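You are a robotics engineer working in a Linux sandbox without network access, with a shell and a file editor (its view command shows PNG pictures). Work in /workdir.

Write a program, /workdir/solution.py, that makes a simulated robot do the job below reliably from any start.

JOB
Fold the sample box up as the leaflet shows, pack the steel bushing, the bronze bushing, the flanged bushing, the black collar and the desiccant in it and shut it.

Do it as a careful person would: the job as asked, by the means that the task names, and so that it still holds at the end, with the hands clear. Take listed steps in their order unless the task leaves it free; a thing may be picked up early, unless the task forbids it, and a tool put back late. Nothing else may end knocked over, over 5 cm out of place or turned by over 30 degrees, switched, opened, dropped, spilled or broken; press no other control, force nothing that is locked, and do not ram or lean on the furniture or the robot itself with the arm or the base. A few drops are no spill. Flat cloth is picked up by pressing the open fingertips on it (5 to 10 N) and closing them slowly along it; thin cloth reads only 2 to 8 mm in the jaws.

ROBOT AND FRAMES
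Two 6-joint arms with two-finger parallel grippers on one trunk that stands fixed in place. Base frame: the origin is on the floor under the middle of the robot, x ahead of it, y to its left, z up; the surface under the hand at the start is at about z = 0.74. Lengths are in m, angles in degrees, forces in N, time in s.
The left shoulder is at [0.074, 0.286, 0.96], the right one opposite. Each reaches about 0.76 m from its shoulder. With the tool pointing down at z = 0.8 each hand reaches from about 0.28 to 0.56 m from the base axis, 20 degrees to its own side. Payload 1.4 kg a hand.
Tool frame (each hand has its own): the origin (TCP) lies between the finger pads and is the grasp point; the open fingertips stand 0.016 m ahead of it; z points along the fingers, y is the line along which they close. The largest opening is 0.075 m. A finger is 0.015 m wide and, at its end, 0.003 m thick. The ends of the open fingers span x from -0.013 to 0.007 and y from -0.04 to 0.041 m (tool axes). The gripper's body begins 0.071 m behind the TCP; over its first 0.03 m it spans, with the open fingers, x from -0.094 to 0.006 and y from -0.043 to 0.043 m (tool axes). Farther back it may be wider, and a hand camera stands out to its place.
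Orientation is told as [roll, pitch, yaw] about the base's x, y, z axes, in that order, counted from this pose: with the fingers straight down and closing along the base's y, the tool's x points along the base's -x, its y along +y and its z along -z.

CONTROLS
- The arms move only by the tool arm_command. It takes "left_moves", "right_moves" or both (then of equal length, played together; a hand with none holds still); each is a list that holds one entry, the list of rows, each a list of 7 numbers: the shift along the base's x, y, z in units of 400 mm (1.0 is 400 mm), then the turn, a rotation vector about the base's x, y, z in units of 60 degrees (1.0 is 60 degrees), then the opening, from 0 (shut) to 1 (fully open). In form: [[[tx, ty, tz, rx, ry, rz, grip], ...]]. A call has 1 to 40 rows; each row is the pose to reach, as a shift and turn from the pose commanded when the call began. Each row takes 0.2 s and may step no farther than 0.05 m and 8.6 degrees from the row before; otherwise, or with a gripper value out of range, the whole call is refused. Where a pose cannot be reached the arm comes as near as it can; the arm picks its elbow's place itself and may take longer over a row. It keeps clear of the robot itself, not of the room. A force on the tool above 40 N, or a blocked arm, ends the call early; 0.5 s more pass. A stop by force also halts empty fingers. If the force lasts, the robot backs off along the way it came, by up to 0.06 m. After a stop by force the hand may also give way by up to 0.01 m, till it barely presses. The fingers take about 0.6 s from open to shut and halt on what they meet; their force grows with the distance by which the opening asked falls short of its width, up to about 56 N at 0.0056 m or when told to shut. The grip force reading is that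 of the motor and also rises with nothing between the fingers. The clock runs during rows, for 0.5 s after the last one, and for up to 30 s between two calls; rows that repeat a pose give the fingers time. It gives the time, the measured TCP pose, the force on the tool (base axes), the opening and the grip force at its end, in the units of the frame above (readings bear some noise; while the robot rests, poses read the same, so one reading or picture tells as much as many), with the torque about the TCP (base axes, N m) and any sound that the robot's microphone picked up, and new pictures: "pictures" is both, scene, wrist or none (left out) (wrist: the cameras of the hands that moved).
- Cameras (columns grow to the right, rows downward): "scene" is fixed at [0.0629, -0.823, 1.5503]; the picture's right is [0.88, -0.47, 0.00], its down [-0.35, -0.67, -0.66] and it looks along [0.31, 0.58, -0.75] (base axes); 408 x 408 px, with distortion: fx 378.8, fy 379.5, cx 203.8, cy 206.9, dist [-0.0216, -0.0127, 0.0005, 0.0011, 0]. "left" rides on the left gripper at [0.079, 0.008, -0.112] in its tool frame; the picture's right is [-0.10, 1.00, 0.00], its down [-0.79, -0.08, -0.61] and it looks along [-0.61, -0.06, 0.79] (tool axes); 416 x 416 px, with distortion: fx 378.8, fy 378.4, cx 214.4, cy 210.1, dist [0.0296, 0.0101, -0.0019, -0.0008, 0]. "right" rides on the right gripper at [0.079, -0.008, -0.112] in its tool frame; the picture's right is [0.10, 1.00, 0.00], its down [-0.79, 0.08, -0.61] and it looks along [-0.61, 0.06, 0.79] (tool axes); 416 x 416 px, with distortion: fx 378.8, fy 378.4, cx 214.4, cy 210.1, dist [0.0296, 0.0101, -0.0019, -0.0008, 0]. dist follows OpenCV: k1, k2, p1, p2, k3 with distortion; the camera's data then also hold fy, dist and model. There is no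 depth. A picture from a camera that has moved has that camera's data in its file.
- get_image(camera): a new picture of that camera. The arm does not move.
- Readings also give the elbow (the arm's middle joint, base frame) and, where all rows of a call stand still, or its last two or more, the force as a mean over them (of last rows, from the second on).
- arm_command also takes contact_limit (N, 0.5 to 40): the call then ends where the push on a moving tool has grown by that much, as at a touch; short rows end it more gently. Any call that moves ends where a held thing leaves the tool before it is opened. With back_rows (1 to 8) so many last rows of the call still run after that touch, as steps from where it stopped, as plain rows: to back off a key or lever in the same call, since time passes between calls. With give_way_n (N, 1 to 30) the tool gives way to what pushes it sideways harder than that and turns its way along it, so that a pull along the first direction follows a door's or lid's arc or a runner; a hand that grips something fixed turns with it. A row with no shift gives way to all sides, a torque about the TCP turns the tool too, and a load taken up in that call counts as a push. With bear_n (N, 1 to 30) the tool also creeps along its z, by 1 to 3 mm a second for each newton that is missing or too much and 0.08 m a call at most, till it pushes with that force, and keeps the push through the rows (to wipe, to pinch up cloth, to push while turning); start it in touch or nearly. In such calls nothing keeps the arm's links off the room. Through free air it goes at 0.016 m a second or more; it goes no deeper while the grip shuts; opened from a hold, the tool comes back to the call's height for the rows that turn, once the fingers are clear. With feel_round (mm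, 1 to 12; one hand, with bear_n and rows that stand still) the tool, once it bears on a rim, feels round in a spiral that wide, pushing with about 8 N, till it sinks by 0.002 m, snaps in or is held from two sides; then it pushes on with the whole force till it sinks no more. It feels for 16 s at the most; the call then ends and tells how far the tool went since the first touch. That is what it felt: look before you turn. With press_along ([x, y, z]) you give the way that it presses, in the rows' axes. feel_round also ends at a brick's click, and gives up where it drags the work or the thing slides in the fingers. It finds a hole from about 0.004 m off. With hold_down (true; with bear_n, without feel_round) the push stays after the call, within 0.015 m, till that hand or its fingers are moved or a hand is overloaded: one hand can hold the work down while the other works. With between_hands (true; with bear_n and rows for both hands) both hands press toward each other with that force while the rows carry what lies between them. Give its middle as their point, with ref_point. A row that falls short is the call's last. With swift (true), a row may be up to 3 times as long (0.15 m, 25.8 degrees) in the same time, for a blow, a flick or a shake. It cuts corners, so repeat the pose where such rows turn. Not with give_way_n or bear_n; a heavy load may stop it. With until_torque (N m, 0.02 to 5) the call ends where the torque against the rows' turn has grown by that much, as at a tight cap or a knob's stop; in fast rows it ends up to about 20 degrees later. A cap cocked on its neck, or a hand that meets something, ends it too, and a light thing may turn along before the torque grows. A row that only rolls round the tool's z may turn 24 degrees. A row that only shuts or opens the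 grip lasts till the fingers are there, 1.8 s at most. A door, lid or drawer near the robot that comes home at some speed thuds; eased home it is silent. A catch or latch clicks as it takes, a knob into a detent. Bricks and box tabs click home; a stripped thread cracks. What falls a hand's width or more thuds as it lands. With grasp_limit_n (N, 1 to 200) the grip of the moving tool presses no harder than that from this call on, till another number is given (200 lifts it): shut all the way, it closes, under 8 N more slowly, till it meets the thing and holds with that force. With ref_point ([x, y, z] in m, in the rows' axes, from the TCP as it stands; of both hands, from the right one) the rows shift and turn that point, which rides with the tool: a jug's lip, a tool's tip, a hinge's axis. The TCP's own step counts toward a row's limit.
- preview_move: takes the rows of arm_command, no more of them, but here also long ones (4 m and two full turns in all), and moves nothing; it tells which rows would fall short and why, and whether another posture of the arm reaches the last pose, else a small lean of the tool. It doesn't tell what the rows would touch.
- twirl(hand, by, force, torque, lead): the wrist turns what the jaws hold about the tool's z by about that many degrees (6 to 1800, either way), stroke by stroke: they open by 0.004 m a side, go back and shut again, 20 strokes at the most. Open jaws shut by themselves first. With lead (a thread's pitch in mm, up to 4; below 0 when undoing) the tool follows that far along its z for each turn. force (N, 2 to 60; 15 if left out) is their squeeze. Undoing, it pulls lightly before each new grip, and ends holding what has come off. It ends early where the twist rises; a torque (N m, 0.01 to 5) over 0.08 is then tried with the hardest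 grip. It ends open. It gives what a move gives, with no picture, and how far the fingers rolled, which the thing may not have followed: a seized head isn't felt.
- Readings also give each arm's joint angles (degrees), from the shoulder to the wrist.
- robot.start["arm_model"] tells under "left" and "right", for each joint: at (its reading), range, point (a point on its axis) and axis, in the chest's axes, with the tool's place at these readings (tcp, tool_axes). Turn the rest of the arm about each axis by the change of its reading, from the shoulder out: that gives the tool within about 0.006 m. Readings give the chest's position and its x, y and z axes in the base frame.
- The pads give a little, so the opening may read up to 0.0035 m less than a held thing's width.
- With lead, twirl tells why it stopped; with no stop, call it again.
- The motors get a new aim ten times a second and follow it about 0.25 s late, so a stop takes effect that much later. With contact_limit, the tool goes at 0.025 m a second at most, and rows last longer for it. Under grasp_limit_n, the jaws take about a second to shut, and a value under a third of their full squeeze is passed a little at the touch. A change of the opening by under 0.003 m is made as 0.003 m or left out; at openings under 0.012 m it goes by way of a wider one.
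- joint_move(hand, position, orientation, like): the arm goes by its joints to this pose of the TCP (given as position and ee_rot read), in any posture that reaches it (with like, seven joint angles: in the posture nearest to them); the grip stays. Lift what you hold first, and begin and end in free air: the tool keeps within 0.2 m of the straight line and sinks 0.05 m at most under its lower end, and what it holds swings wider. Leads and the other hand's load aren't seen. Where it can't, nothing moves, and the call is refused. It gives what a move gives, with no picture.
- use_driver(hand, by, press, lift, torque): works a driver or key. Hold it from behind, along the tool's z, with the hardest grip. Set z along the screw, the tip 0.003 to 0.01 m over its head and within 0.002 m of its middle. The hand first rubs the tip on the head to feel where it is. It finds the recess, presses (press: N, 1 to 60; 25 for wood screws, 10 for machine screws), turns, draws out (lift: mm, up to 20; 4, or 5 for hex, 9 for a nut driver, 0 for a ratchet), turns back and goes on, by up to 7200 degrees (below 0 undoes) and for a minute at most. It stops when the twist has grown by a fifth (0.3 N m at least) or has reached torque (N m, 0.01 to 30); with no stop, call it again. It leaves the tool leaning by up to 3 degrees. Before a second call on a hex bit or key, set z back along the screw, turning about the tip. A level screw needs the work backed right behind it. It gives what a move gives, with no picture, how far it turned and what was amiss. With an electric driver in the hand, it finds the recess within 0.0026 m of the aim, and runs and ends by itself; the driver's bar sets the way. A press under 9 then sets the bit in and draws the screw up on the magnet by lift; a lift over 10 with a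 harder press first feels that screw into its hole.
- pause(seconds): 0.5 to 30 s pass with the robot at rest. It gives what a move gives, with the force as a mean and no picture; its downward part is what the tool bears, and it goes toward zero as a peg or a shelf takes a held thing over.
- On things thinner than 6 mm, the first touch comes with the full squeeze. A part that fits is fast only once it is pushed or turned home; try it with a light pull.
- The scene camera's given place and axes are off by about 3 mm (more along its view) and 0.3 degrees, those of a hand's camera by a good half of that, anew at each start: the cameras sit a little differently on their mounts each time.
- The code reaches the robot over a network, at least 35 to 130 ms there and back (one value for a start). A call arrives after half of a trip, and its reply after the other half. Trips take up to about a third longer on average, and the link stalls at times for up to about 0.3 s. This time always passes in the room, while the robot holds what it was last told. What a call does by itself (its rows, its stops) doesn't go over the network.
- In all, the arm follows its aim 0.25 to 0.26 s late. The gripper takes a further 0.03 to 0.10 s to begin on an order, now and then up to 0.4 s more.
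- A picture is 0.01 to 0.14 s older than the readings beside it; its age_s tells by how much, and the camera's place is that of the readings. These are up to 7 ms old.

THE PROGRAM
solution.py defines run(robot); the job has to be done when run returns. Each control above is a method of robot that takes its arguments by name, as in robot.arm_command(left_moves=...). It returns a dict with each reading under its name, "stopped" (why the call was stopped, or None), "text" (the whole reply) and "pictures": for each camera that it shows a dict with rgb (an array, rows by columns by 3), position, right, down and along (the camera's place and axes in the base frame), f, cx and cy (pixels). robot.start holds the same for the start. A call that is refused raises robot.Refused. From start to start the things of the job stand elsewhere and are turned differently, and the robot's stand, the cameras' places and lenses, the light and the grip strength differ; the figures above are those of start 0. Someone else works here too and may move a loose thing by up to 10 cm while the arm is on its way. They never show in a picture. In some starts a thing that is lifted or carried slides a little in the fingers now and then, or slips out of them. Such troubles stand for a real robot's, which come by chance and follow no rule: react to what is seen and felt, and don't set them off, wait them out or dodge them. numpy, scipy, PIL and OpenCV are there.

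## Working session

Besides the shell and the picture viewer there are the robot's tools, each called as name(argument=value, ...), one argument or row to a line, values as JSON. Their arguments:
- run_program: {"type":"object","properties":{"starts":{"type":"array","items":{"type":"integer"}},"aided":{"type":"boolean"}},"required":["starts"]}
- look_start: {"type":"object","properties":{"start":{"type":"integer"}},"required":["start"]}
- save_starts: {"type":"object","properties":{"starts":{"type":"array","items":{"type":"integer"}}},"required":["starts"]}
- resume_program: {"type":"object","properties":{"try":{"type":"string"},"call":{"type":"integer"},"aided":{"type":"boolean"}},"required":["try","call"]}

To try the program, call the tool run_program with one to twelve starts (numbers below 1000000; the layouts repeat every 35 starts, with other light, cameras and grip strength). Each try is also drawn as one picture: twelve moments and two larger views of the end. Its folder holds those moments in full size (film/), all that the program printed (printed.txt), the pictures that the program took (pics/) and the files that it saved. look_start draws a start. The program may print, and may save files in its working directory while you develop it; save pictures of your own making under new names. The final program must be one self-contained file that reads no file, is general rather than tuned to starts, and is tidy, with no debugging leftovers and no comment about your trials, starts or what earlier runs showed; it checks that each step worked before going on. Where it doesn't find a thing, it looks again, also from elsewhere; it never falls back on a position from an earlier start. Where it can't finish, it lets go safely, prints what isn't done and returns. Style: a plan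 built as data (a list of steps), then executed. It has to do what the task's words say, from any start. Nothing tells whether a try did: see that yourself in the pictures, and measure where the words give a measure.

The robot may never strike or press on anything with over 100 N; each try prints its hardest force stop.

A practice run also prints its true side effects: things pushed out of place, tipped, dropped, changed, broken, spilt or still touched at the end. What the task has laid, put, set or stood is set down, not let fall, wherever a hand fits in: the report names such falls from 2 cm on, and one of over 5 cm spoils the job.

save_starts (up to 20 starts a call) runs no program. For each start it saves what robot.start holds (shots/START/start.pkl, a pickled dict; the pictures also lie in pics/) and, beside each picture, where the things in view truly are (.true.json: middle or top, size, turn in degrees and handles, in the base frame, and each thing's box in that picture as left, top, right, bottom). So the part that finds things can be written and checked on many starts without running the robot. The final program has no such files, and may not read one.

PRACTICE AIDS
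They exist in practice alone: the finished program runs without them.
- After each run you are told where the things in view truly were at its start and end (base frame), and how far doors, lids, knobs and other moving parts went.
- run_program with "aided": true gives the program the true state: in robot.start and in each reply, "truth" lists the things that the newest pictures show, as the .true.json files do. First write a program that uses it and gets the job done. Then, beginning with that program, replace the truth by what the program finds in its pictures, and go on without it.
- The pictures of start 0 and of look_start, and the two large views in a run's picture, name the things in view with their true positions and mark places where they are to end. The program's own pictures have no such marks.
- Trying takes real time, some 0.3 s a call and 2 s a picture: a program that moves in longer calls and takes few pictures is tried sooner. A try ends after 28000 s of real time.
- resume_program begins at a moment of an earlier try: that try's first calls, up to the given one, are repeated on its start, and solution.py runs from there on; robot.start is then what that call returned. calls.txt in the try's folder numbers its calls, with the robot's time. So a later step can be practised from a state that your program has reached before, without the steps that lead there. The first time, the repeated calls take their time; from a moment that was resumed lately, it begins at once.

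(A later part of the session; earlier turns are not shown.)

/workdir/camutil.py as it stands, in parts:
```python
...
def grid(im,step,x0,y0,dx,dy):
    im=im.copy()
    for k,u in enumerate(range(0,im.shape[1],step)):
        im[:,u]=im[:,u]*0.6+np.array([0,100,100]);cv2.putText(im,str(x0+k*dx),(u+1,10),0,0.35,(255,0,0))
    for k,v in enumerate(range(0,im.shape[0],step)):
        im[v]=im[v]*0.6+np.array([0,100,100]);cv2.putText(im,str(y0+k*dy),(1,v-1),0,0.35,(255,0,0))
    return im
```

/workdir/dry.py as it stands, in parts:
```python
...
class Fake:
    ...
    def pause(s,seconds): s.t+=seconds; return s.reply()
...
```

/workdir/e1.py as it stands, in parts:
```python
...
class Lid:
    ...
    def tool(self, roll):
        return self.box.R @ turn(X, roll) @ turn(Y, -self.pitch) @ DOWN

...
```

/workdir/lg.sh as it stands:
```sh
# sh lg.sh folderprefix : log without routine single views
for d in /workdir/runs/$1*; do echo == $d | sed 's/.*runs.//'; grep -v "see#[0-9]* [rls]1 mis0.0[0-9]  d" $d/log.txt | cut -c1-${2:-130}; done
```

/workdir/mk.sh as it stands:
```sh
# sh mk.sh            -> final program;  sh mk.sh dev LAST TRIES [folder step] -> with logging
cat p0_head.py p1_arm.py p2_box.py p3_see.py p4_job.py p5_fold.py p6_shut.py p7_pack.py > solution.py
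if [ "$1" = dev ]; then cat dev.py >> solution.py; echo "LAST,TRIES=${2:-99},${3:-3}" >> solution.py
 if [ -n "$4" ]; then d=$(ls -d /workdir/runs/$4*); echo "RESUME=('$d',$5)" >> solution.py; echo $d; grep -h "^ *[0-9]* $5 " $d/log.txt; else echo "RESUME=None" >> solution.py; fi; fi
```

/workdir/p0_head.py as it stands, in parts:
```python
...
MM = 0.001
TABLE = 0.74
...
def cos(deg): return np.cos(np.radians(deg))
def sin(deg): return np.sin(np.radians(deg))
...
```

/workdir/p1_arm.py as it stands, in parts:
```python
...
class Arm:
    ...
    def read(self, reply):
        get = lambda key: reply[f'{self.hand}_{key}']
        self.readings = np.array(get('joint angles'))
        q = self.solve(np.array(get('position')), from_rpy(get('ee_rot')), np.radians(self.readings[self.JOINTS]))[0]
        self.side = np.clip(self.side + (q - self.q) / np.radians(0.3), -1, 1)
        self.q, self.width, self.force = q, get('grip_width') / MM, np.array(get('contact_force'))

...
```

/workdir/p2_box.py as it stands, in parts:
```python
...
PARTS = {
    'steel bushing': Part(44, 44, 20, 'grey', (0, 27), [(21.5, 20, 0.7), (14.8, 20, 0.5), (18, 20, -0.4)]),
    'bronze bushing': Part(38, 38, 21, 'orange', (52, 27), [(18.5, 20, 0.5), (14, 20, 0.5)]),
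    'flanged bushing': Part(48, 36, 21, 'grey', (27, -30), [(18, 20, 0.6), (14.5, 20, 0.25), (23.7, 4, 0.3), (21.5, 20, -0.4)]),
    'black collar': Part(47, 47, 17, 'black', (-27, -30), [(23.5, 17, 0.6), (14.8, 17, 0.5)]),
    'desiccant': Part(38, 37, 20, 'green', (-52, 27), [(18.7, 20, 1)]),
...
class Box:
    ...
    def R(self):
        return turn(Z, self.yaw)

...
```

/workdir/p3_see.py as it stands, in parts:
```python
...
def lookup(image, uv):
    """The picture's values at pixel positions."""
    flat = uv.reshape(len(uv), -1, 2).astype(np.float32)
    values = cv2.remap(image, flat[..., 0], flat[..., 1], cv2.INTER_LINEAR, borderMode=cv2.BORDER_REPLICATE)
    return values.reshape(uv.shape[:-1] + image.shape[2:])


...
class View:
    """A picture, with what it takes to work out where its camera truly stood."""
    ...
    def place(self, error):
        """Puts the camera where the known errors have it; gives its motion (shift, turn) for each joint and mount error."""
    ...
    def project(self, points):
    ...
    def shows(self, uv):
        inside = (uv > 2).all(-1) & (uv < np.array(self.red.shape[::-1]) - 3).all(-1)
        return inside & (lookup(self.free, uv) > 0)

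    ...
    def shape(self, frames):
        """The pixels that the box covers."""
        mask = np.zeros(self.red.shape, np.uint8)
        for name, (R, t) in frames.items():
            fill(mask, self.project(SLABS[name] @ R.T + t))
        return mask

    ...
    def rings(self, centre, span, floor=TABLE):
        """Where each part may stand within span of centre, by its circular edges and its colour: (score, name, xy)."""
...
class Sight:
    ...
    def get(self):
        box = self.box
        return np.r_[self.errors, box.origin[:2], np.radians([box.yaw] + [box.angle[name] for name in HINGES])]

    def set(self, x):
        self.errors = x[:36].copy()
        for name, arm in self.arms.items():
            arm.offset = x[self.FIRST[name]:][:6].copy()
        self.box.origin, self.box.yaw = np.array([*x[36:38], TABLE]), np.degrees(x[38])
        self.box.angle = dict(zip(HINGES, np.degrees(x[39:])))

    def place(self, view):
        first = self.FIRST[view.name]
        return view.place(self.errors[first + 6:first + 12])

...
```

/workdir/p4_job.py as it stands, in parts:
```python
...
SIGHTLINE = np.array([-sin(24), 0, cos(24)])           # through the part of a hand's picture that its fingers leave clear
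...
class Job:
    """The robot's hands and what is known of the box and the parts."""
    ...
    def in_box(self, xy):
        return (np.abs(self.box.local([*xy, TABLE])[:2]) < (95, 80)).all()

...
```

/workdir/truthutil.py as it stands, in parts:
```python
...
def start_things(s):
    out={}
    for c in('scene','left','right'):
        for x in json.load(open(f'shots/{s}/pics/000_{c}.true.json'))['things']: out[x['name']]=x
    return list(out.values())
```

resume_program(
  try="086_start18",
  call=516,
  aided=true,
)

```text
start 18: the program ran to its end; ended at 2495 s after 504 calls; force stops 0; side effects: none; picture: runs/088_start18/film.png
truly, at the start (base frame, m): sample box middle [0.44, -0.05, 0.741], turned 172.0 degrees; steel bushing middle [0.452, 0.182, 0.75], turned -140.0 degrees; sample box inside top [0.439, -0.052, 0.743], turned 172.0 degrees; bronze bushing middle [0.378, 0.263, 0.75], turned -98.0 degrees; flanged bushing middle [0.555, 0.176, 0.75], turned 108.0 degrees; black collar middle [0.534, 0.37, 0.748], turned 83.0 degrees; desiccant middle [0.618, 0.286, 0.75], turned -32.0 degrees; sample box right side middle [0.321, -0.034, 0.741], turned to 0.0 degrees (shut 90.0, open 0.0); sample box right front ear middle [0.336, 0.073, 0.741], turned to -0.0 degrees (shut 90.0, open 0.0); sample box right back ear middle [0.306, -0.137, 0.741], turned to 0.0 degrees (shut 90.0, open 0.0); sample box inner wall middle [0.461, 0.107, 0.741], turned to 0.0 degrees (shut 90.0, open 0.0); sample box front wall middle [0.454, 0.054, 0.741], turned to -0.0 degrees (shut 90.0, open 0.0); sample box wall top middle [0.458, 0.081, 0.741], turned to -0.0 degrees (shut 90.0, open 0.0); sample box back wall middle [0.425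, -0.154, 0.741], turned to -0.0 degrees (shut 90.0, open 0.0); sample box right lid wing middle [0.302, -0.241, 0.741], turned to 0.0 degrees (shut 90.0, open 0.0); sample box lid middle [0.411, -0.253, 0.741], turned to 0.0 degrees (shut 90.0, open 0.0)
truly, at the end (base frame, m): sample box middle [0.391, -0.216, 0.741], turned 176.0 degrees; steel bushing middle [0.394, -0.196, 0.753], turned 142.0 degrees; bronze bushing middle [0.445, -0.198, 0.753], turned 176.0 degrees; flanged bushing middle [0.414, -0.255, 0.753], turned -75.0 degrees; black collar middle [0.359, -0.251, 0.751], turned -33.0 degrees; desiccant middle [0.34, -0.193, 0.753], turned -124.0 degrees; sample box right back ear middle [0.314, -0.288, 0.765], turned to 89.4 degrees (shut 90.0, open 0.0); sample box back wall middle [0.384, -0.298, 0.765], turned to 87.2 degrees (shut 90.0, open 0.0); sample box left back ear middle [0.454, -0.299, 0.765], turned to 89.4 degrees (shut 90.0, open 0.0); sample box lid middle [0.39, -0.223, 0.79], turned to 91.8 degrees (shut 90.0, open 0.0); sample box right lid wing middle [0.298, -0.212, 0.772], turned to 87.7 degrees (shut 90.0, open 0.0); sample box right side middle [0.294, -0.208, 0.765], turned to 89.5 degrees (shut 90.0, open 0.0); sample box left lid wing middle [0.483, -0.227, 0.772], turned to 87.7 degrees (shut 90.0, open 0.0); sample box left side middle [0.487, -0.223, 0.765], turned to 89.5 degrees (shut 90.0, open 0.0); sample box wall top middle [0.397, -0.137, 0.789], turned to 88.0 degrees (shut 90.0, open 0.0); sample box inner wall middle [0.396, -0.141, 0.766], turned to 91.1 degrees (shut 90.0, open 0.0)
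truly, parts that move: sample box right side turns from 90 (shut) to 0 (open) degrees: 0 at the start, 0 to 89.5 on the way, 89.5 at the end; sample box right front ear turns from 90 (shut) to 0 (open) degrees: -0 at the start, -0 to 89.7 on the way, 89.6 at the end; sample box right back ear turns from 90 (shut) to 0 (open) degrees: 0 at the start, 0 to 89.5 on the way, 89.4 at the end; sample box inner wall turns from 90 (shut) to 0 (open) degrees: 0 at the start, 0 to 93.9 on the way, 91.1 at the end; sample box front wall turns from 90 (shut) to 0 (open) degrees: -0 at the start, -0 to 89.8 on the way, 89.4 at the end; sample box wall top turns from 90 (shut) to 0 (open) degrees: -0 at the start, -0 to 89.4 on the way, 88 at the end; sample box back wall turns from 90 (shut) to 0 (open) degrees: -0 at the start, -0.4 to 90.5 on the way, 87.2 at the end; sample box right lid wing turns from 90 (shut) to 0 (open) degrees: 0 at the start, 0 to 145.5 on the way, 87.7 at the end
t2494 cpu25 |391 -216 -4.5 0| fr=89 top=88 in=91 bk=87 lid=92 fl=88 ns=90 nfe=90 nbe=89 nw=88 fs=90 ffe=90 fbe=89 fw=88
```

View /workdir/runs/088_start18/film.png

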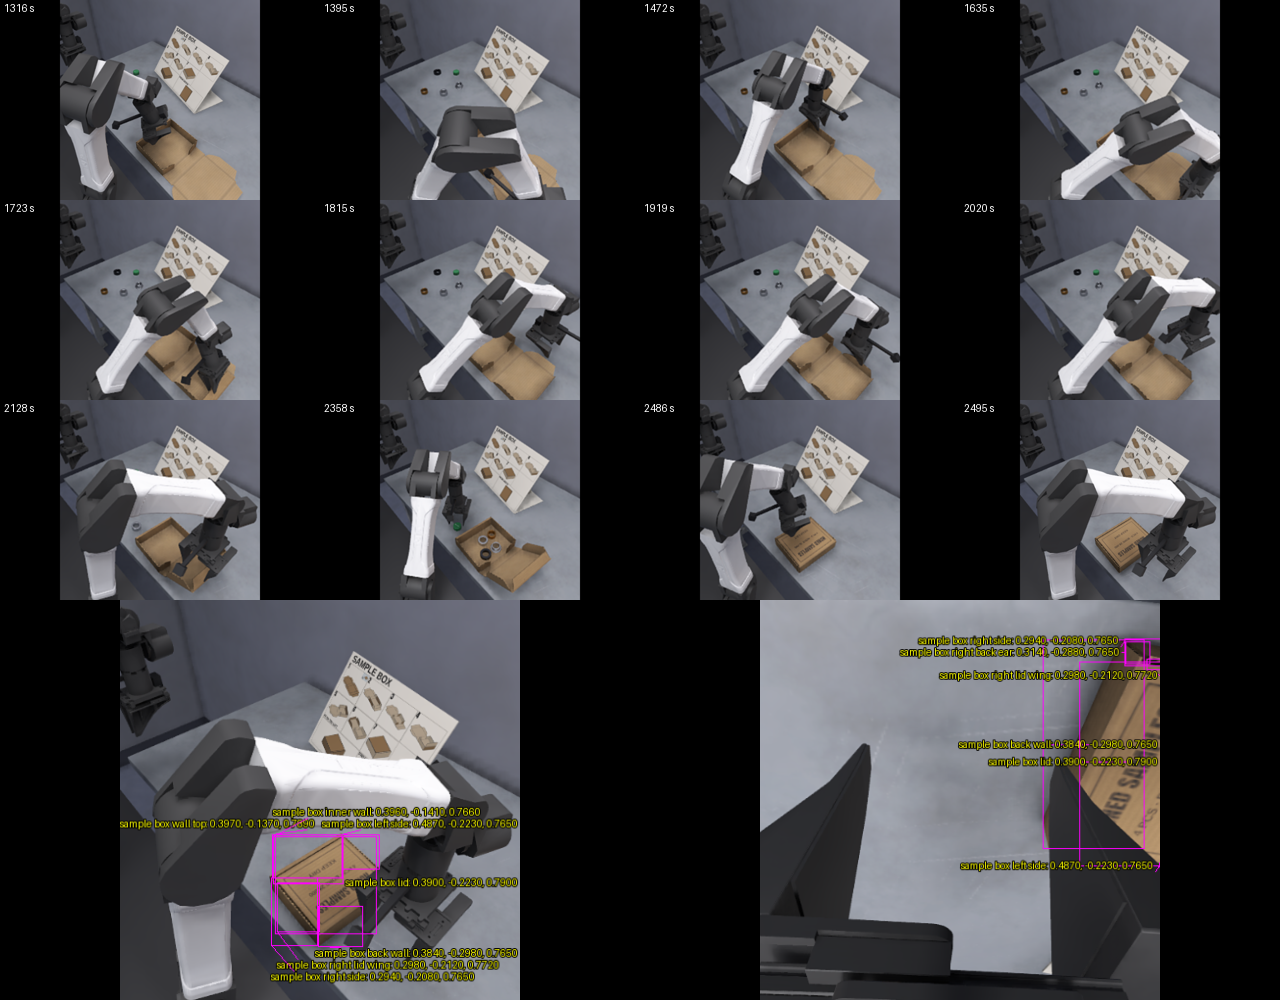

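```bash
cd /workdir; sh lg.sh 088_start18 | tail -22; grep "close_lid\|push_lid\|press_home" runs/088_start18/trace.txt | sed 's/|\([^|]*\)|/\1/; s/ ns=[0-9]*//; s/ nfe=[0-9]*//; s/ fs=[0-9]*//; s/ ffe=[0-9]*//; s/ .be=[0-9]*//g' | cut -c1-170
```

```text
2245   parts#43 r1 flang:2,0
2262   parts#44 r1 flang:-1,-3
2263 22 pack the black collar call 894 
2273   parts#45 l1 black:3,-7
2291   parts#46 l1 black:0,-5
2300   parts#47 r1 black:1,0
2317   parts#48 r1 black:-3,0
2318 23 pack the desiccant call 927 
2327   parts#49 l1 desic:-3,-5
2330   parts#50 l1 desic:-2,-6
2348   parts#51 l1 desic:0,-5
2357   parts#52 r1 desic:0,-1
2373   parts#53 r1 desic:-1,0
2375 24 check the contents call 963 
2386   parts#54 r3 steel:-2,-2 bronz:0,-3 flang:-1,-3 black:-3,0 desic:0,0
2388 25 shut the lid call 970 
2396   see#55 r2 mis0.03  d-3,-6,-0.7
2463   see#56 r3 mis0.02  d-2,-3,-1.3 at 390,-215,-4 bk=90~1/90 lid=91~2/93 fl=89~2/87? nbe=84~1/90 fbe=85~1/90 fw=84~1/88
2464 26 press the front wall home call 1004 
2487   see#58 r2 mis0.01  d-4,-6,-0.9 at 390,-215,-4 fr=86~1/89 top=85~3/88 in=95~3/91 lid=88~1/92 nbe=84~1/89
2489 27 take the hands clear call 1018 
2494 28 end call 1020
975 2400 r close_lid:1422/travel:284 [ -18 -279  125] w0.0 g8 [0 0 2] 391 -217 -4.6 0 fr=89 top=85 in=94 bk=38 fl=86 nw=86 fw=84
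976 2401 r close_lid:1423 [ -19 -236   97] w0.0 g8 [0 0 2] 391 -217 -4.6 0 fr=89 top=85 in=94 bk=38 fl=86 nw=86 fw=84
977 2407 l close_lid:1424/travel:284 [-41  90  90] w31.6 g0 [-2  2  1] 391 -216 -4.5 0 fr=89 top=85 in=94 bk=39 fl=86 nw=86 fw=84
978 2408 l close_lid:1424/travel:284 [-39  91  92] w31.6 g0 [-4  4  0] 391 -216 -4.5 0 fr=89 top=85 in=94 bk=39 fl=86 nw=86 fw=84
979 2410 l close_lid:1425 [-38  88  58] w31.6 g0 [0 0 2] 391 -216 -4.5 0 fr=89 top=85 in=94 bk=39 fl=86 nw=86 fw=84
980 2411 l close_lid:1425 [-35  91  57] w31.6 g0 [-4  2  0] 391 -216 -4.5 0 fr=89 top=85 in=94 bk=39 fl=86 nw=86 fw=84
981 2413 l close_lid:1426 [-35  91  56] w12.9 g14 [-1  1  4] 391 -217 -4.7 0 fr=89 top=85 in=94 bk=40 fl=86 nw=86 fw=84
982 2414 l close_lid:1426 [-34  91  56] w12.9 g14 [-5  4  3] 391 -217 -4.7 0 fr=89 top=85 in=94 bk=40 fl=86 nw=86 fw=84
984 2420 r close_lid:1429 [-18 -31 150] w0.0 g8 [ 4 -4 -1] 391 -217 -4.4 0 fr=89 top=85 in=94 bk=90 lid=30 fl=86 nw=86 fw=84
985 2421 r close_lid:1431/push_lid:1408 [-18 -15 138] w0.0 g8 [ 0 -1  4] 391 -217 -4.4 0 fr=89 top=85 in=94 bk=90 lid=41 fl=86 nw=86 fw=84
986 2423 r close_lid:1431/push_lid:1408 [-18  -4 126] w0.0 g8 [-1  0  4] 391 -217 -4.4 0 fr=89 top=85 in=94 bk=90 lid=50 fl=86 nw=86 fw=86
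987 2424 r close_lid:1431/push_lid:1408 [-18   7 113] w0.0 g8 [1 0 4] 391 -217 -4.4 0 fr=89 top=85 in=94 bk=90 lid=59 fl=86 nw=87 fw=87
988 2426 l close_lid:1433 [-37  86  59] w10.9 g6 [-3  6  1] 391 -217 -4.4 0 fr=89 top=85 in=94 bk=90 lid=59 fl=92 nw=87 fw=87
989 2428 r close_lid:1434/push_lid:1408 [-18  12 103] w0.0 g8 [ 0 -2  4] 391 -217 -4.2 0 fr=89 top=85 in=94 bk=90 lid=65 fl=96 nw=87 fw=87
990 2430 r close_lid:1434/push_lid:1408 [-18  16  90] w0.0 g8 [ 0 -1  4] 391 -217 -4.2 0 fr=89 top=85 in=94 bk=90 lid=72 fl=100 nw=87 fw=87
991 2431 r close_lid:1434/push_lid:1408 [-18  18  75] w0.0 g7 [0 0 5] 391 -217 -4.2 0 fr=89 top=85 in=94 bk=89 lid=83 fl=100 nw=87 fw=87
992 2432 l close_lid:1439/jaws:303 [-38  90  57] w19.9 g0 [-3  4  1] 391 -217 -4.2 0 fr=89 top=85 in=94 bk=89 lid=84 fl=101 nw=87 fw=87
993 2434 l close_lid:1440 [-31 146 107] w19.9 g0 [ 4 -4 -1] 391 -216 -4.6 0 fr=89 top=85 in=94 bk=88 lid=85 fl=92 nw=87 fw=87
994 2436 r close_lid:1442 [-18  22  60] w0.0 g8 [-2 -1  4] 391 -216 -4.6 0 fr=89 top=85 in=94 bk=90 lid=92 fl=88 nw=88 fw=87
996 2448 r close_lid:1444 [-19  -1 139] w0.0 g8 [ 0  1 -2] 390 -216 -4.6 0 fr=89 top=85 in=94 bk=90 lid=93 fl=87 nw=88 fw=87
1008 2470 r press_home:1454/arrive:918 [ 2 81 89] w0.0 g6 [-3 -2  0] 390 -216 -4.5 0 fr=89 top=85 in=94 bk=90 lid=93 fl=87 nw=88 fw=88
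1009 2472 r press_home:1455 [ 2 80 70] w0.0 g6 [0 0 1] 390 -216 -4.5 0 fr=89 top=85 in=94 bk=90 lid=93 fl=87 nw=88 fw=88
1010 2472 r press_home:1455 [-2 79 67] w0.0 g6 [-4 -2  0] 390 -216 -4.5 0 fr=89 top=85 in=94 bk=90 lid=93 fl=87 nw=88 fw=88
1011 2475 r press_home:1456/bear:253 [-3 79 62] w0.0 g7 [-1  0 24] 390 -216 -4.5 0 fr=90 top=88 in=92 bk=90 lid=93 fl=87 nw=88 fw=88
1013 2479 r press_home:1458 [  7  85 110] w0.0 g6 [ 0  0 -1] 391 -216 -4.4 0 fr=89 top=88 in=91 bk=90 lid=92 fl=88 nw=88 fw=88
```

```bash
cd /workdir; cat > solution.py <<'E'
def run(robot):
    for k in range(4):
        r=robot.get_image(camera='scene')
        print(round(r.get('time_s',0)),[(t['name'][11:],t['now']) for t in r['truth'] if 'now' in t and t['name'][11:] in('back wall','lid','lid flap','wall top')])
        robot.pause(seconds=30)
E
```

```text
(no output)
```

resume_program(
  try="088_start18",
  call=1020,
  aided=true,
)

```text
start 18: the program ran to its end; ended at 2620 s after 8 calls; force stops 0; side effects: none; picture: runs/089_start18/film.png
truly, at the start (base frame, m): sample box middle [0.44, -0.05, 0.741], turned 172.0 degrees; steel bushing middle [0.452, 0.182, 0.75], turned -140.0 degrees; sample box inside top [0.439, -0.052, 0.743], turned 172.0 degrees; bronze bushing middle [0.378, 0.263, 0.75], turned -98.0 degrees; flanged bushing middle [0.555, 0.176, 0.75], turned 108.0 degrees; black collar middle [0.534, 0.37, 0.748], turned 83.0 degrees; desiccant middle [0.618, 0.286, 0.75], turned -32.0 degrees; sample box right side middle [0.321, -0.034, 0.741], turned to 0.0 degrees (shut 90.0, open 0.0); sample box right front ear middle [0.336, 0.073, 0.741], turned to -0.0 degrees (shut 90.0, open 0.0); sample box right back ear middle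 [0.306, -0.137, 0.741], turned to 0.0 degrees (shut 90.0, open 0.0); sample box inner wall middle [0.461, 0.107, 0.741], turned to 0.0 degrees (shut 90.0, open 0.0); sample box front wall middle [0.454, 0.054, 0.741], turned to -0.0 degrees (shut 90.0, open 0.0); sample box wall top middle [0.458, 0.081, 0.741], turned to -0.0 degrees (shut 90.0, open 0.0); sample box back wall middle [0.425, -0.154, 0.741], turned to -0.0 degrees (shut 90.0, open 0.0); sample box right lid wing middle [0.302, -0.241, 0.741], turned to 0.0 degrees (shut 90.0, open 0.0); sample box lid middle [0.411, -0.253, 0.741], turned to 0.0 degrees (shut 90.0, open 0.0)
truly, at the end (base frame, m): steel bushing middle [0.393, -0.195, 0.753], turned 144.0 degrees; bronze bushing middle [0.444, -0.197, 0.753], turned 175.0 degrees; black collar middle [0.359, -0.251, 0.751], turned -32.0 degrees; desiccant middle [0.339, -0.192, 0.753], turned -123.0 degrees; sample box right back ear middle [0.314, -0.289, 0.765], turned to 89.6 degrees (shut 90.0, open 0.0); sample box back wall middle [0.384, -0.297, 0.765], turned to 89.8 degrees (shut 90.0, open 0.0); sample box lid middle [0.389, -0.22, 0.785], turned to 92.6 degrees (shut 90.0, open 0.0); sample box right lid wing middle [0.297, -0.212, 0.767], turned to 87.7 degrees (shut 90.0, open 0.0); sample box right side middle [0.293, -0.208, 0.765], turned to 89.4 degrees (shut 90.0, open 0.0); sample box left side middle [0.486, -0.222, 0.765], turned to 89.4 degrees (shut 90.0, open 0.0); sample box wall top middle [0.395, -0.137, 0.789], turned to 85.0 degrees (shut 90.0, open 0.0); sample box inner wall middle [0.395, -0.141, 0.766], turned to 94.1 degrees (shut 90.0, open 0.0); sample box front wall middle [0.395, -0.134, 0.765], turned to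 89.4 degrees (shut 90.0, open 0.0)
truly, parts that move: sample box right side turns from 90 (shut) to 0 (open) degrees: 0 at the start, 0 to 89.4 on the way, 89.4 at the end; sample box right front ear turns from 90 (shut) to 0 (open) degrees: -0 at the start, -0 to -0 on the way, -0 at the end; sample box right back ear turns from 90 (shut) to 0 (open) degrees: 0 at the start, 0 to 90.1 on the way, 89.6 at the end; sample box inner wall turns from 90 (shut) to 0 (open) degrees: 0 at the start, 0 to 94.1 on the way, 94.1 at the end; sample box front wall turns from 90 (shut) to 0 (open) degrees: -0 at the start, -0 to 89.4 on the way, 89.4 at the end; sample box wall top turns from 90 (shut) to 0 (open) degrees: -0 at the start, -0 to 88.5 on the way, 85 at the end; sample box back wall turns from 90 (shut) to 0 (open) degrees: -0 at the start, -0.4 to 90.5 on the way, 89.8 at the end; sample box right lid wing turns from 90 (shut) to 0 (open) degrees: 0 at the start, 0 to 145.5 on the way, 87.7 at the end
0 [('back wall', 89.8), ('lid', 92.6), ('wall top', 85.0)]
0 [('back wall', 89.8), ('lid', 92.6), ('wall top', 85.0)]
0 [('back wall', 89.8), ('lid', 92.6), ('wall top', 85.0)]
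0 [('back wall', 89.8), ('lid', 92.6), ('wall top', 85.0)]
```

```bash
cd /workdir; sh mk.sh dev; cat > rep.py <<'E'
# replay helpers: from rep import *; job,S=load('086_start8'); vs=views(job,S[106])
import pickle,glob,numpy as np,sys,time
exec(open('/workdir/solution.py').read().split('# ================================================================ DEV ONLY')[0])
np.set_printoptions(precision=2,suppress=True,linewidth=200)
class Rb: pass
def load(f):
    d=glob.glob(f'/workdir/runs/{f}*')[0]; r=Rb(); r.start=pickle.load(open(d+'/start.pkl','rb')); return Job(r),pickle.load(open(d+'/seen.pkl','rb'))
def views(job,e):
    job.sight.set(e['x']); out=[]
    for name,pic,arms in e['views']:
        for h,(q,side,w) in arms.items(): a=job.arms[h]; a.q,a.side,a.width=q,side,w
        v=View(name,dict(pic,rgb=cv2.imdecode(pic['rgb'],1)),job.arms); job.sight.place(v); out.append(v)
    return out
E
cat > t27.py <<'E'
from rep import *
job,S=load('086_start8')
for k,name in ((106,'steel bushing'),(113,'steel bushing'),(137,'steel bushing'),(138,'steel bushing'),(144,'steel bushing'),(148,'flanged bushing'),(149,'flanged bushing'),(155,'flanged bushing'),(9,'black collar'),(146,'bronze bushing')):
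    v=views(job,S[k])[0]; t=S[k]['parts'][name][0]
    row=[]
    for dz in range(-10,11,2):
        f=[r for r in v.rings(t,0.045,TABLE+dz*MM) if r[1]==name]
        b=max(f,key=lambda r:r[0]) if f else None
        row.append('%d:%.2f(%d,%d)'%(dz,b[0],*((b[2]-t[:2])/MM)) if b else '')
    print(k,name[:5],*row)
E
python3 t27.py
```

```text
106 steel -10:0.55(20,-6) -8:0.56(18,-7) -6:0.64(16,-8) -4:0.66(13,-9) -2:0.67(11,-11) 0:0.62(8,-12) 2:0.54(6,-13) 4:0.47(3,-14) 6:0.35(1,-16) 8:0.36(-3,-21) 10:0.36(-4,-16)
113 steel -10:0.54(20,-7) -8:0.55(18,-8) -6:0.59(16,-8) -4:0.63(13,-9) -2:0.62(12,-11) 0:0.59(8,-13) 2:0.57(6,-14) 4:0.48(3,-16) 6:0.36(2,-17) 8:0.33(-1,-14) 10:0.37(-3,-16)
137 steel -10:0.54(22,-7) -8:0.56(20,-7) -6:0.61(18,-8) -4:0.70(16,-9) -2:0.70(13,-11) 0:0.70(11,-12) 2:0.63(8,-13) 4:0.56(6,-14) 6:0.45(3,-16) 8:0.34(0,-14) 10:0.40(-2,-14)
138 steel -10:0.53(18,0) -8:0.57(17,0) -6:0.64(15,-1) -4:0.71(13,-3) -2:0.73(11,-4) 0:0.66(10,-7) 2:0.68(7,-8) 4:0.54(6,-9) 6:0.39(3,-11) 8:0.32(-7,-18) 10:0.32(-1,-19)
144 steel -10:0.64(15,-3) -8:0.68(15,-3) -6:0.71(13,-4) -4:0.73(13,-4) -2:0.79(12,-6) 0:0.73(11,-6) 2:0.74(11,-7) 4:0.65(10,-8) 6:0.65(8,-8) 8:0.50(8,-9) 10:0.48(7,-9)
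148 flang -10:0.41(28,-17) -8:0.46(17,-12) -6:0.57(12,-9) -4:0.57(7,-7) -2:0.48(1,-3) 0:0.44(-4,0) 2:0.39(-9,0) 4:0.31(-14,2)   
149 flang -10:0.42(32,-24) -8:0.47(26,-19) -6:0.53(18,-16) -4:0.57(10,-11) -2:0.49(2,-7) 0:0.46(-4,-3) 2:0.39(-11,1) 4:0.31(-16,1)   
155 flang -10:0.44(28,-21) -8:0.50(21,-16) -6:0.58(16,-13) -4:0.61(11,-9) -2:0.56(6,-7) 0:0.49(0,-3) 2:0.43(-6,-1) 4:0.38(-9,0) 6:0.31(-14,1)  
9 black -10:0.68(21,-19) -8:0.72(20,-18) -6:0.73(18,-17) -4:0.72(17,-16) -2:0.71(16,-14) 0:0.67(15,-12) 2:0.63(13,-11) 4:0.55(11,-9) 6:0.48(10,-7) 8:0.44(8,-6) 10:0.44(5,-2)
146 bronz -10:0.58(17,1) -8:0.61(16,0) -6:0.66(15,-2) -4:0.71(13,-4) -2:0.73(12,-6) 0:0.77(11,-8) 2:0.77(10,-9) 4:0.74(8,-12) 6:0.71(7,-13) 8:0.69(7,-14) 10:0.67(6,-17)
```

```bash
cd /workdir; cat truthutil.py | head -30; cat > t28.py <<'E'
import numpy as np
from truthutil import *
names=['steel bushing','bronze bushing','flanged bushing','black collar','desiccant']
out=[]
for s in range(35):
    T={t['name']:t for t in start_things(s)} if isinstance(start_things(s),list) else start_things(s)
    for n in names:
        if n in T:
            c=np.array(T[n]['centre'][:2]); out.append((round(min(np.linalg.norm(c-[.06,.3]),np.linalg.norm(c-[.06,-.3])),3),s,n[:5],c))
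        else: print('missing',s,n)
for o in sorted(out,key=lambda o:-o[0])[:12]: print(o)
E
python3 t28.py
```

```text
import json,numpy as np
def truth_pose(things):
    d={x['name']:x for x in things}; c=np.array(d['sample box']['centre'])
    A=[];B=[]
    M={'back wall':[0,-.1053],'front wall':[0,.1053],'right side':[-.1202,0],'left side':[.1202,0],'wall top':[0,.1322],'inner wall':[0,.1585],'right back ear':[-.12,-.1047],'right front ear':[-.12,.1074],'left front ear':[.12,.1074],'left back ear':[.12,-.1047],'lid':[0,-.2051],'right lid wing':[-.1101,-.2083]}
    A.append([0,0]);B.append(c[:2])
    for k,v in M.items():
        if 'sample box '+k in d: A.append(v);B.append(d['sample box '+k]['centre'][:2])
    A=np.array(A)@[1,1j];B=np.array(B)@[1,1j]
    r=np.sum((B-B.mean())*np.conj(A-A.mean()));r/=abs(r);t=B.mean()-r*A.mean()
    return np.array([t.real,t.imag]),np.angle(r)
def start_things(s):
    out={}
    for c in('scene','left','right'):
        for x in json.load(open(f'shots/{s}/pics/000_{c}.true.json'))['things']: out[x['name']]=x
    return list(out.values())
missing 4 desiccant
missing 7 desiccant
missing 17 desiccant
(np.float64(0.693), 8, 'flang', array([0.7  , 0.034]))
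(np.float64(0.684), 19, 'desic', array([0.701, 0.061]))
(np.float64(0.674), 25, 'black', array([0.684, 0.044]))
(np.float64(0.669), 34, 'desic', array([0.665, 0.015]))
(np.float64(0.664), 20, 'desic', array([0.718, 0.209]))
(np.float64(0.662), 3, 'black', array([ 0.676, -0.057]))
(np.float64(0.662), 17, 'black', array([0.65, 0.  ]))
(np.float64(0.644), 0, 'desic', array([ 0.666, -0.082]))
(np.float64(0.639), 21, 'desic', array([0.652, 0.06 ]))
(np.float64(0.637), 7, 'steel', array([0.686, 0.183]))
(np.float64(0.632), 21, 'flang', array([0.671, 0.137]))
(np.float64(0.621), 29, 'bronz', array([0.657, 0.13 ]))
```

```bash
cd /workdir; cat > t29.py <<'E'
from rep import *
import collections
for f in ('086_start8','086_start18','086_start22','088_start18'):
    job,S=load(f); R=collections.defaultdict(list)
    for k,e in enumerate(S):
        if 'names' not in e: continue
        v=views(job,e)[-1]; ray=v.tool@SIGHTLINE; reach=(e['floor']-v.p[2])/ray[2]; c=v.p+ray*reach
        steps=np.arange(-0.6*reach-.03,0.6*reach+.03,.004); grid=np.stack(np.meshgrid(steps,steps,indexing='ij'),-1)+c[:2]
        uv=v.project(np.dstack([grid,np.full(grid.shape[:2],.76)])); pl=lookup(v.rgb,uv)[v.shows(uv)&(lookup(v.warmth,uv)<.25)]
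        ref=np.median(pl,0)[1] if len(pl)>780 else 130
        for s,n,xy in v.rings(c,0.6*reach,e['floor'])+[(0,n,t[0][:2]+([.009,-.009] if f[-2:]=='t8' else [-.003,-.003])) for n,t in e['parts'].items()]:
            if s or n in('desiccant','bronze bushing'): continue
            P=PARTS[n]; a=np.arange(0,360,10); pts=np.array([xy[0]+(P.rims[0][0]-3)*MM*cos(a),xy[1]+(P.rims[0][0]-3)*MM*sin(a),0*a+e['floor']+P.rims[0][1]*MM]).T
            uv=v.project(pts)
            if v.shows(uv).all() and job.in_box(xy)==(e['floor']>TABLE): R[n].append(np.median(lookup(v.rgb,uv)[:,1])/ref)
    for n in R: print(f,n,len(R[n]),np.percentile(R[n],[0,10,50,90,100]))
E
python3 t29.py
```

```text
086_start8 black collar 20 [0.16 0.17 0.26 0.95 0.98]
086_start8 flanged bushing 23 [0.74 0.79 0.92 1.19 1.32]
086_start8 steel bushing 13 [0.61 0.62 0.64 0.91 1.06]
086_start18 steel bushing 8 [0.76 0.78 0.86 1.05 1.46]
086_start18 flanged bushing 9 [0.65 0.66 0.76 0.93 1.09]
086_start18 black collar 6 [0.26 0.27 0.33 0.45 0.48]
086_start22 steel bushing 8 [0.64 0.68 0.84 0.94 0.94]
086_start22 flanged bushing 9 [0.65 0.66 0.94 1.03 1.03]
086_start22 black collar 6 [0.2  0.22 0.25 0.32 0.37]
088_start18 steel bushing 5 [0.74 0.77 0.94 0.99 1.02]
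088_start18 flanged bushing 6 [0.74 0.75 0.8  1.   1.06]
088_start18 black collar 5 [0.22 0.24 0.33 0.43 0.44]
```

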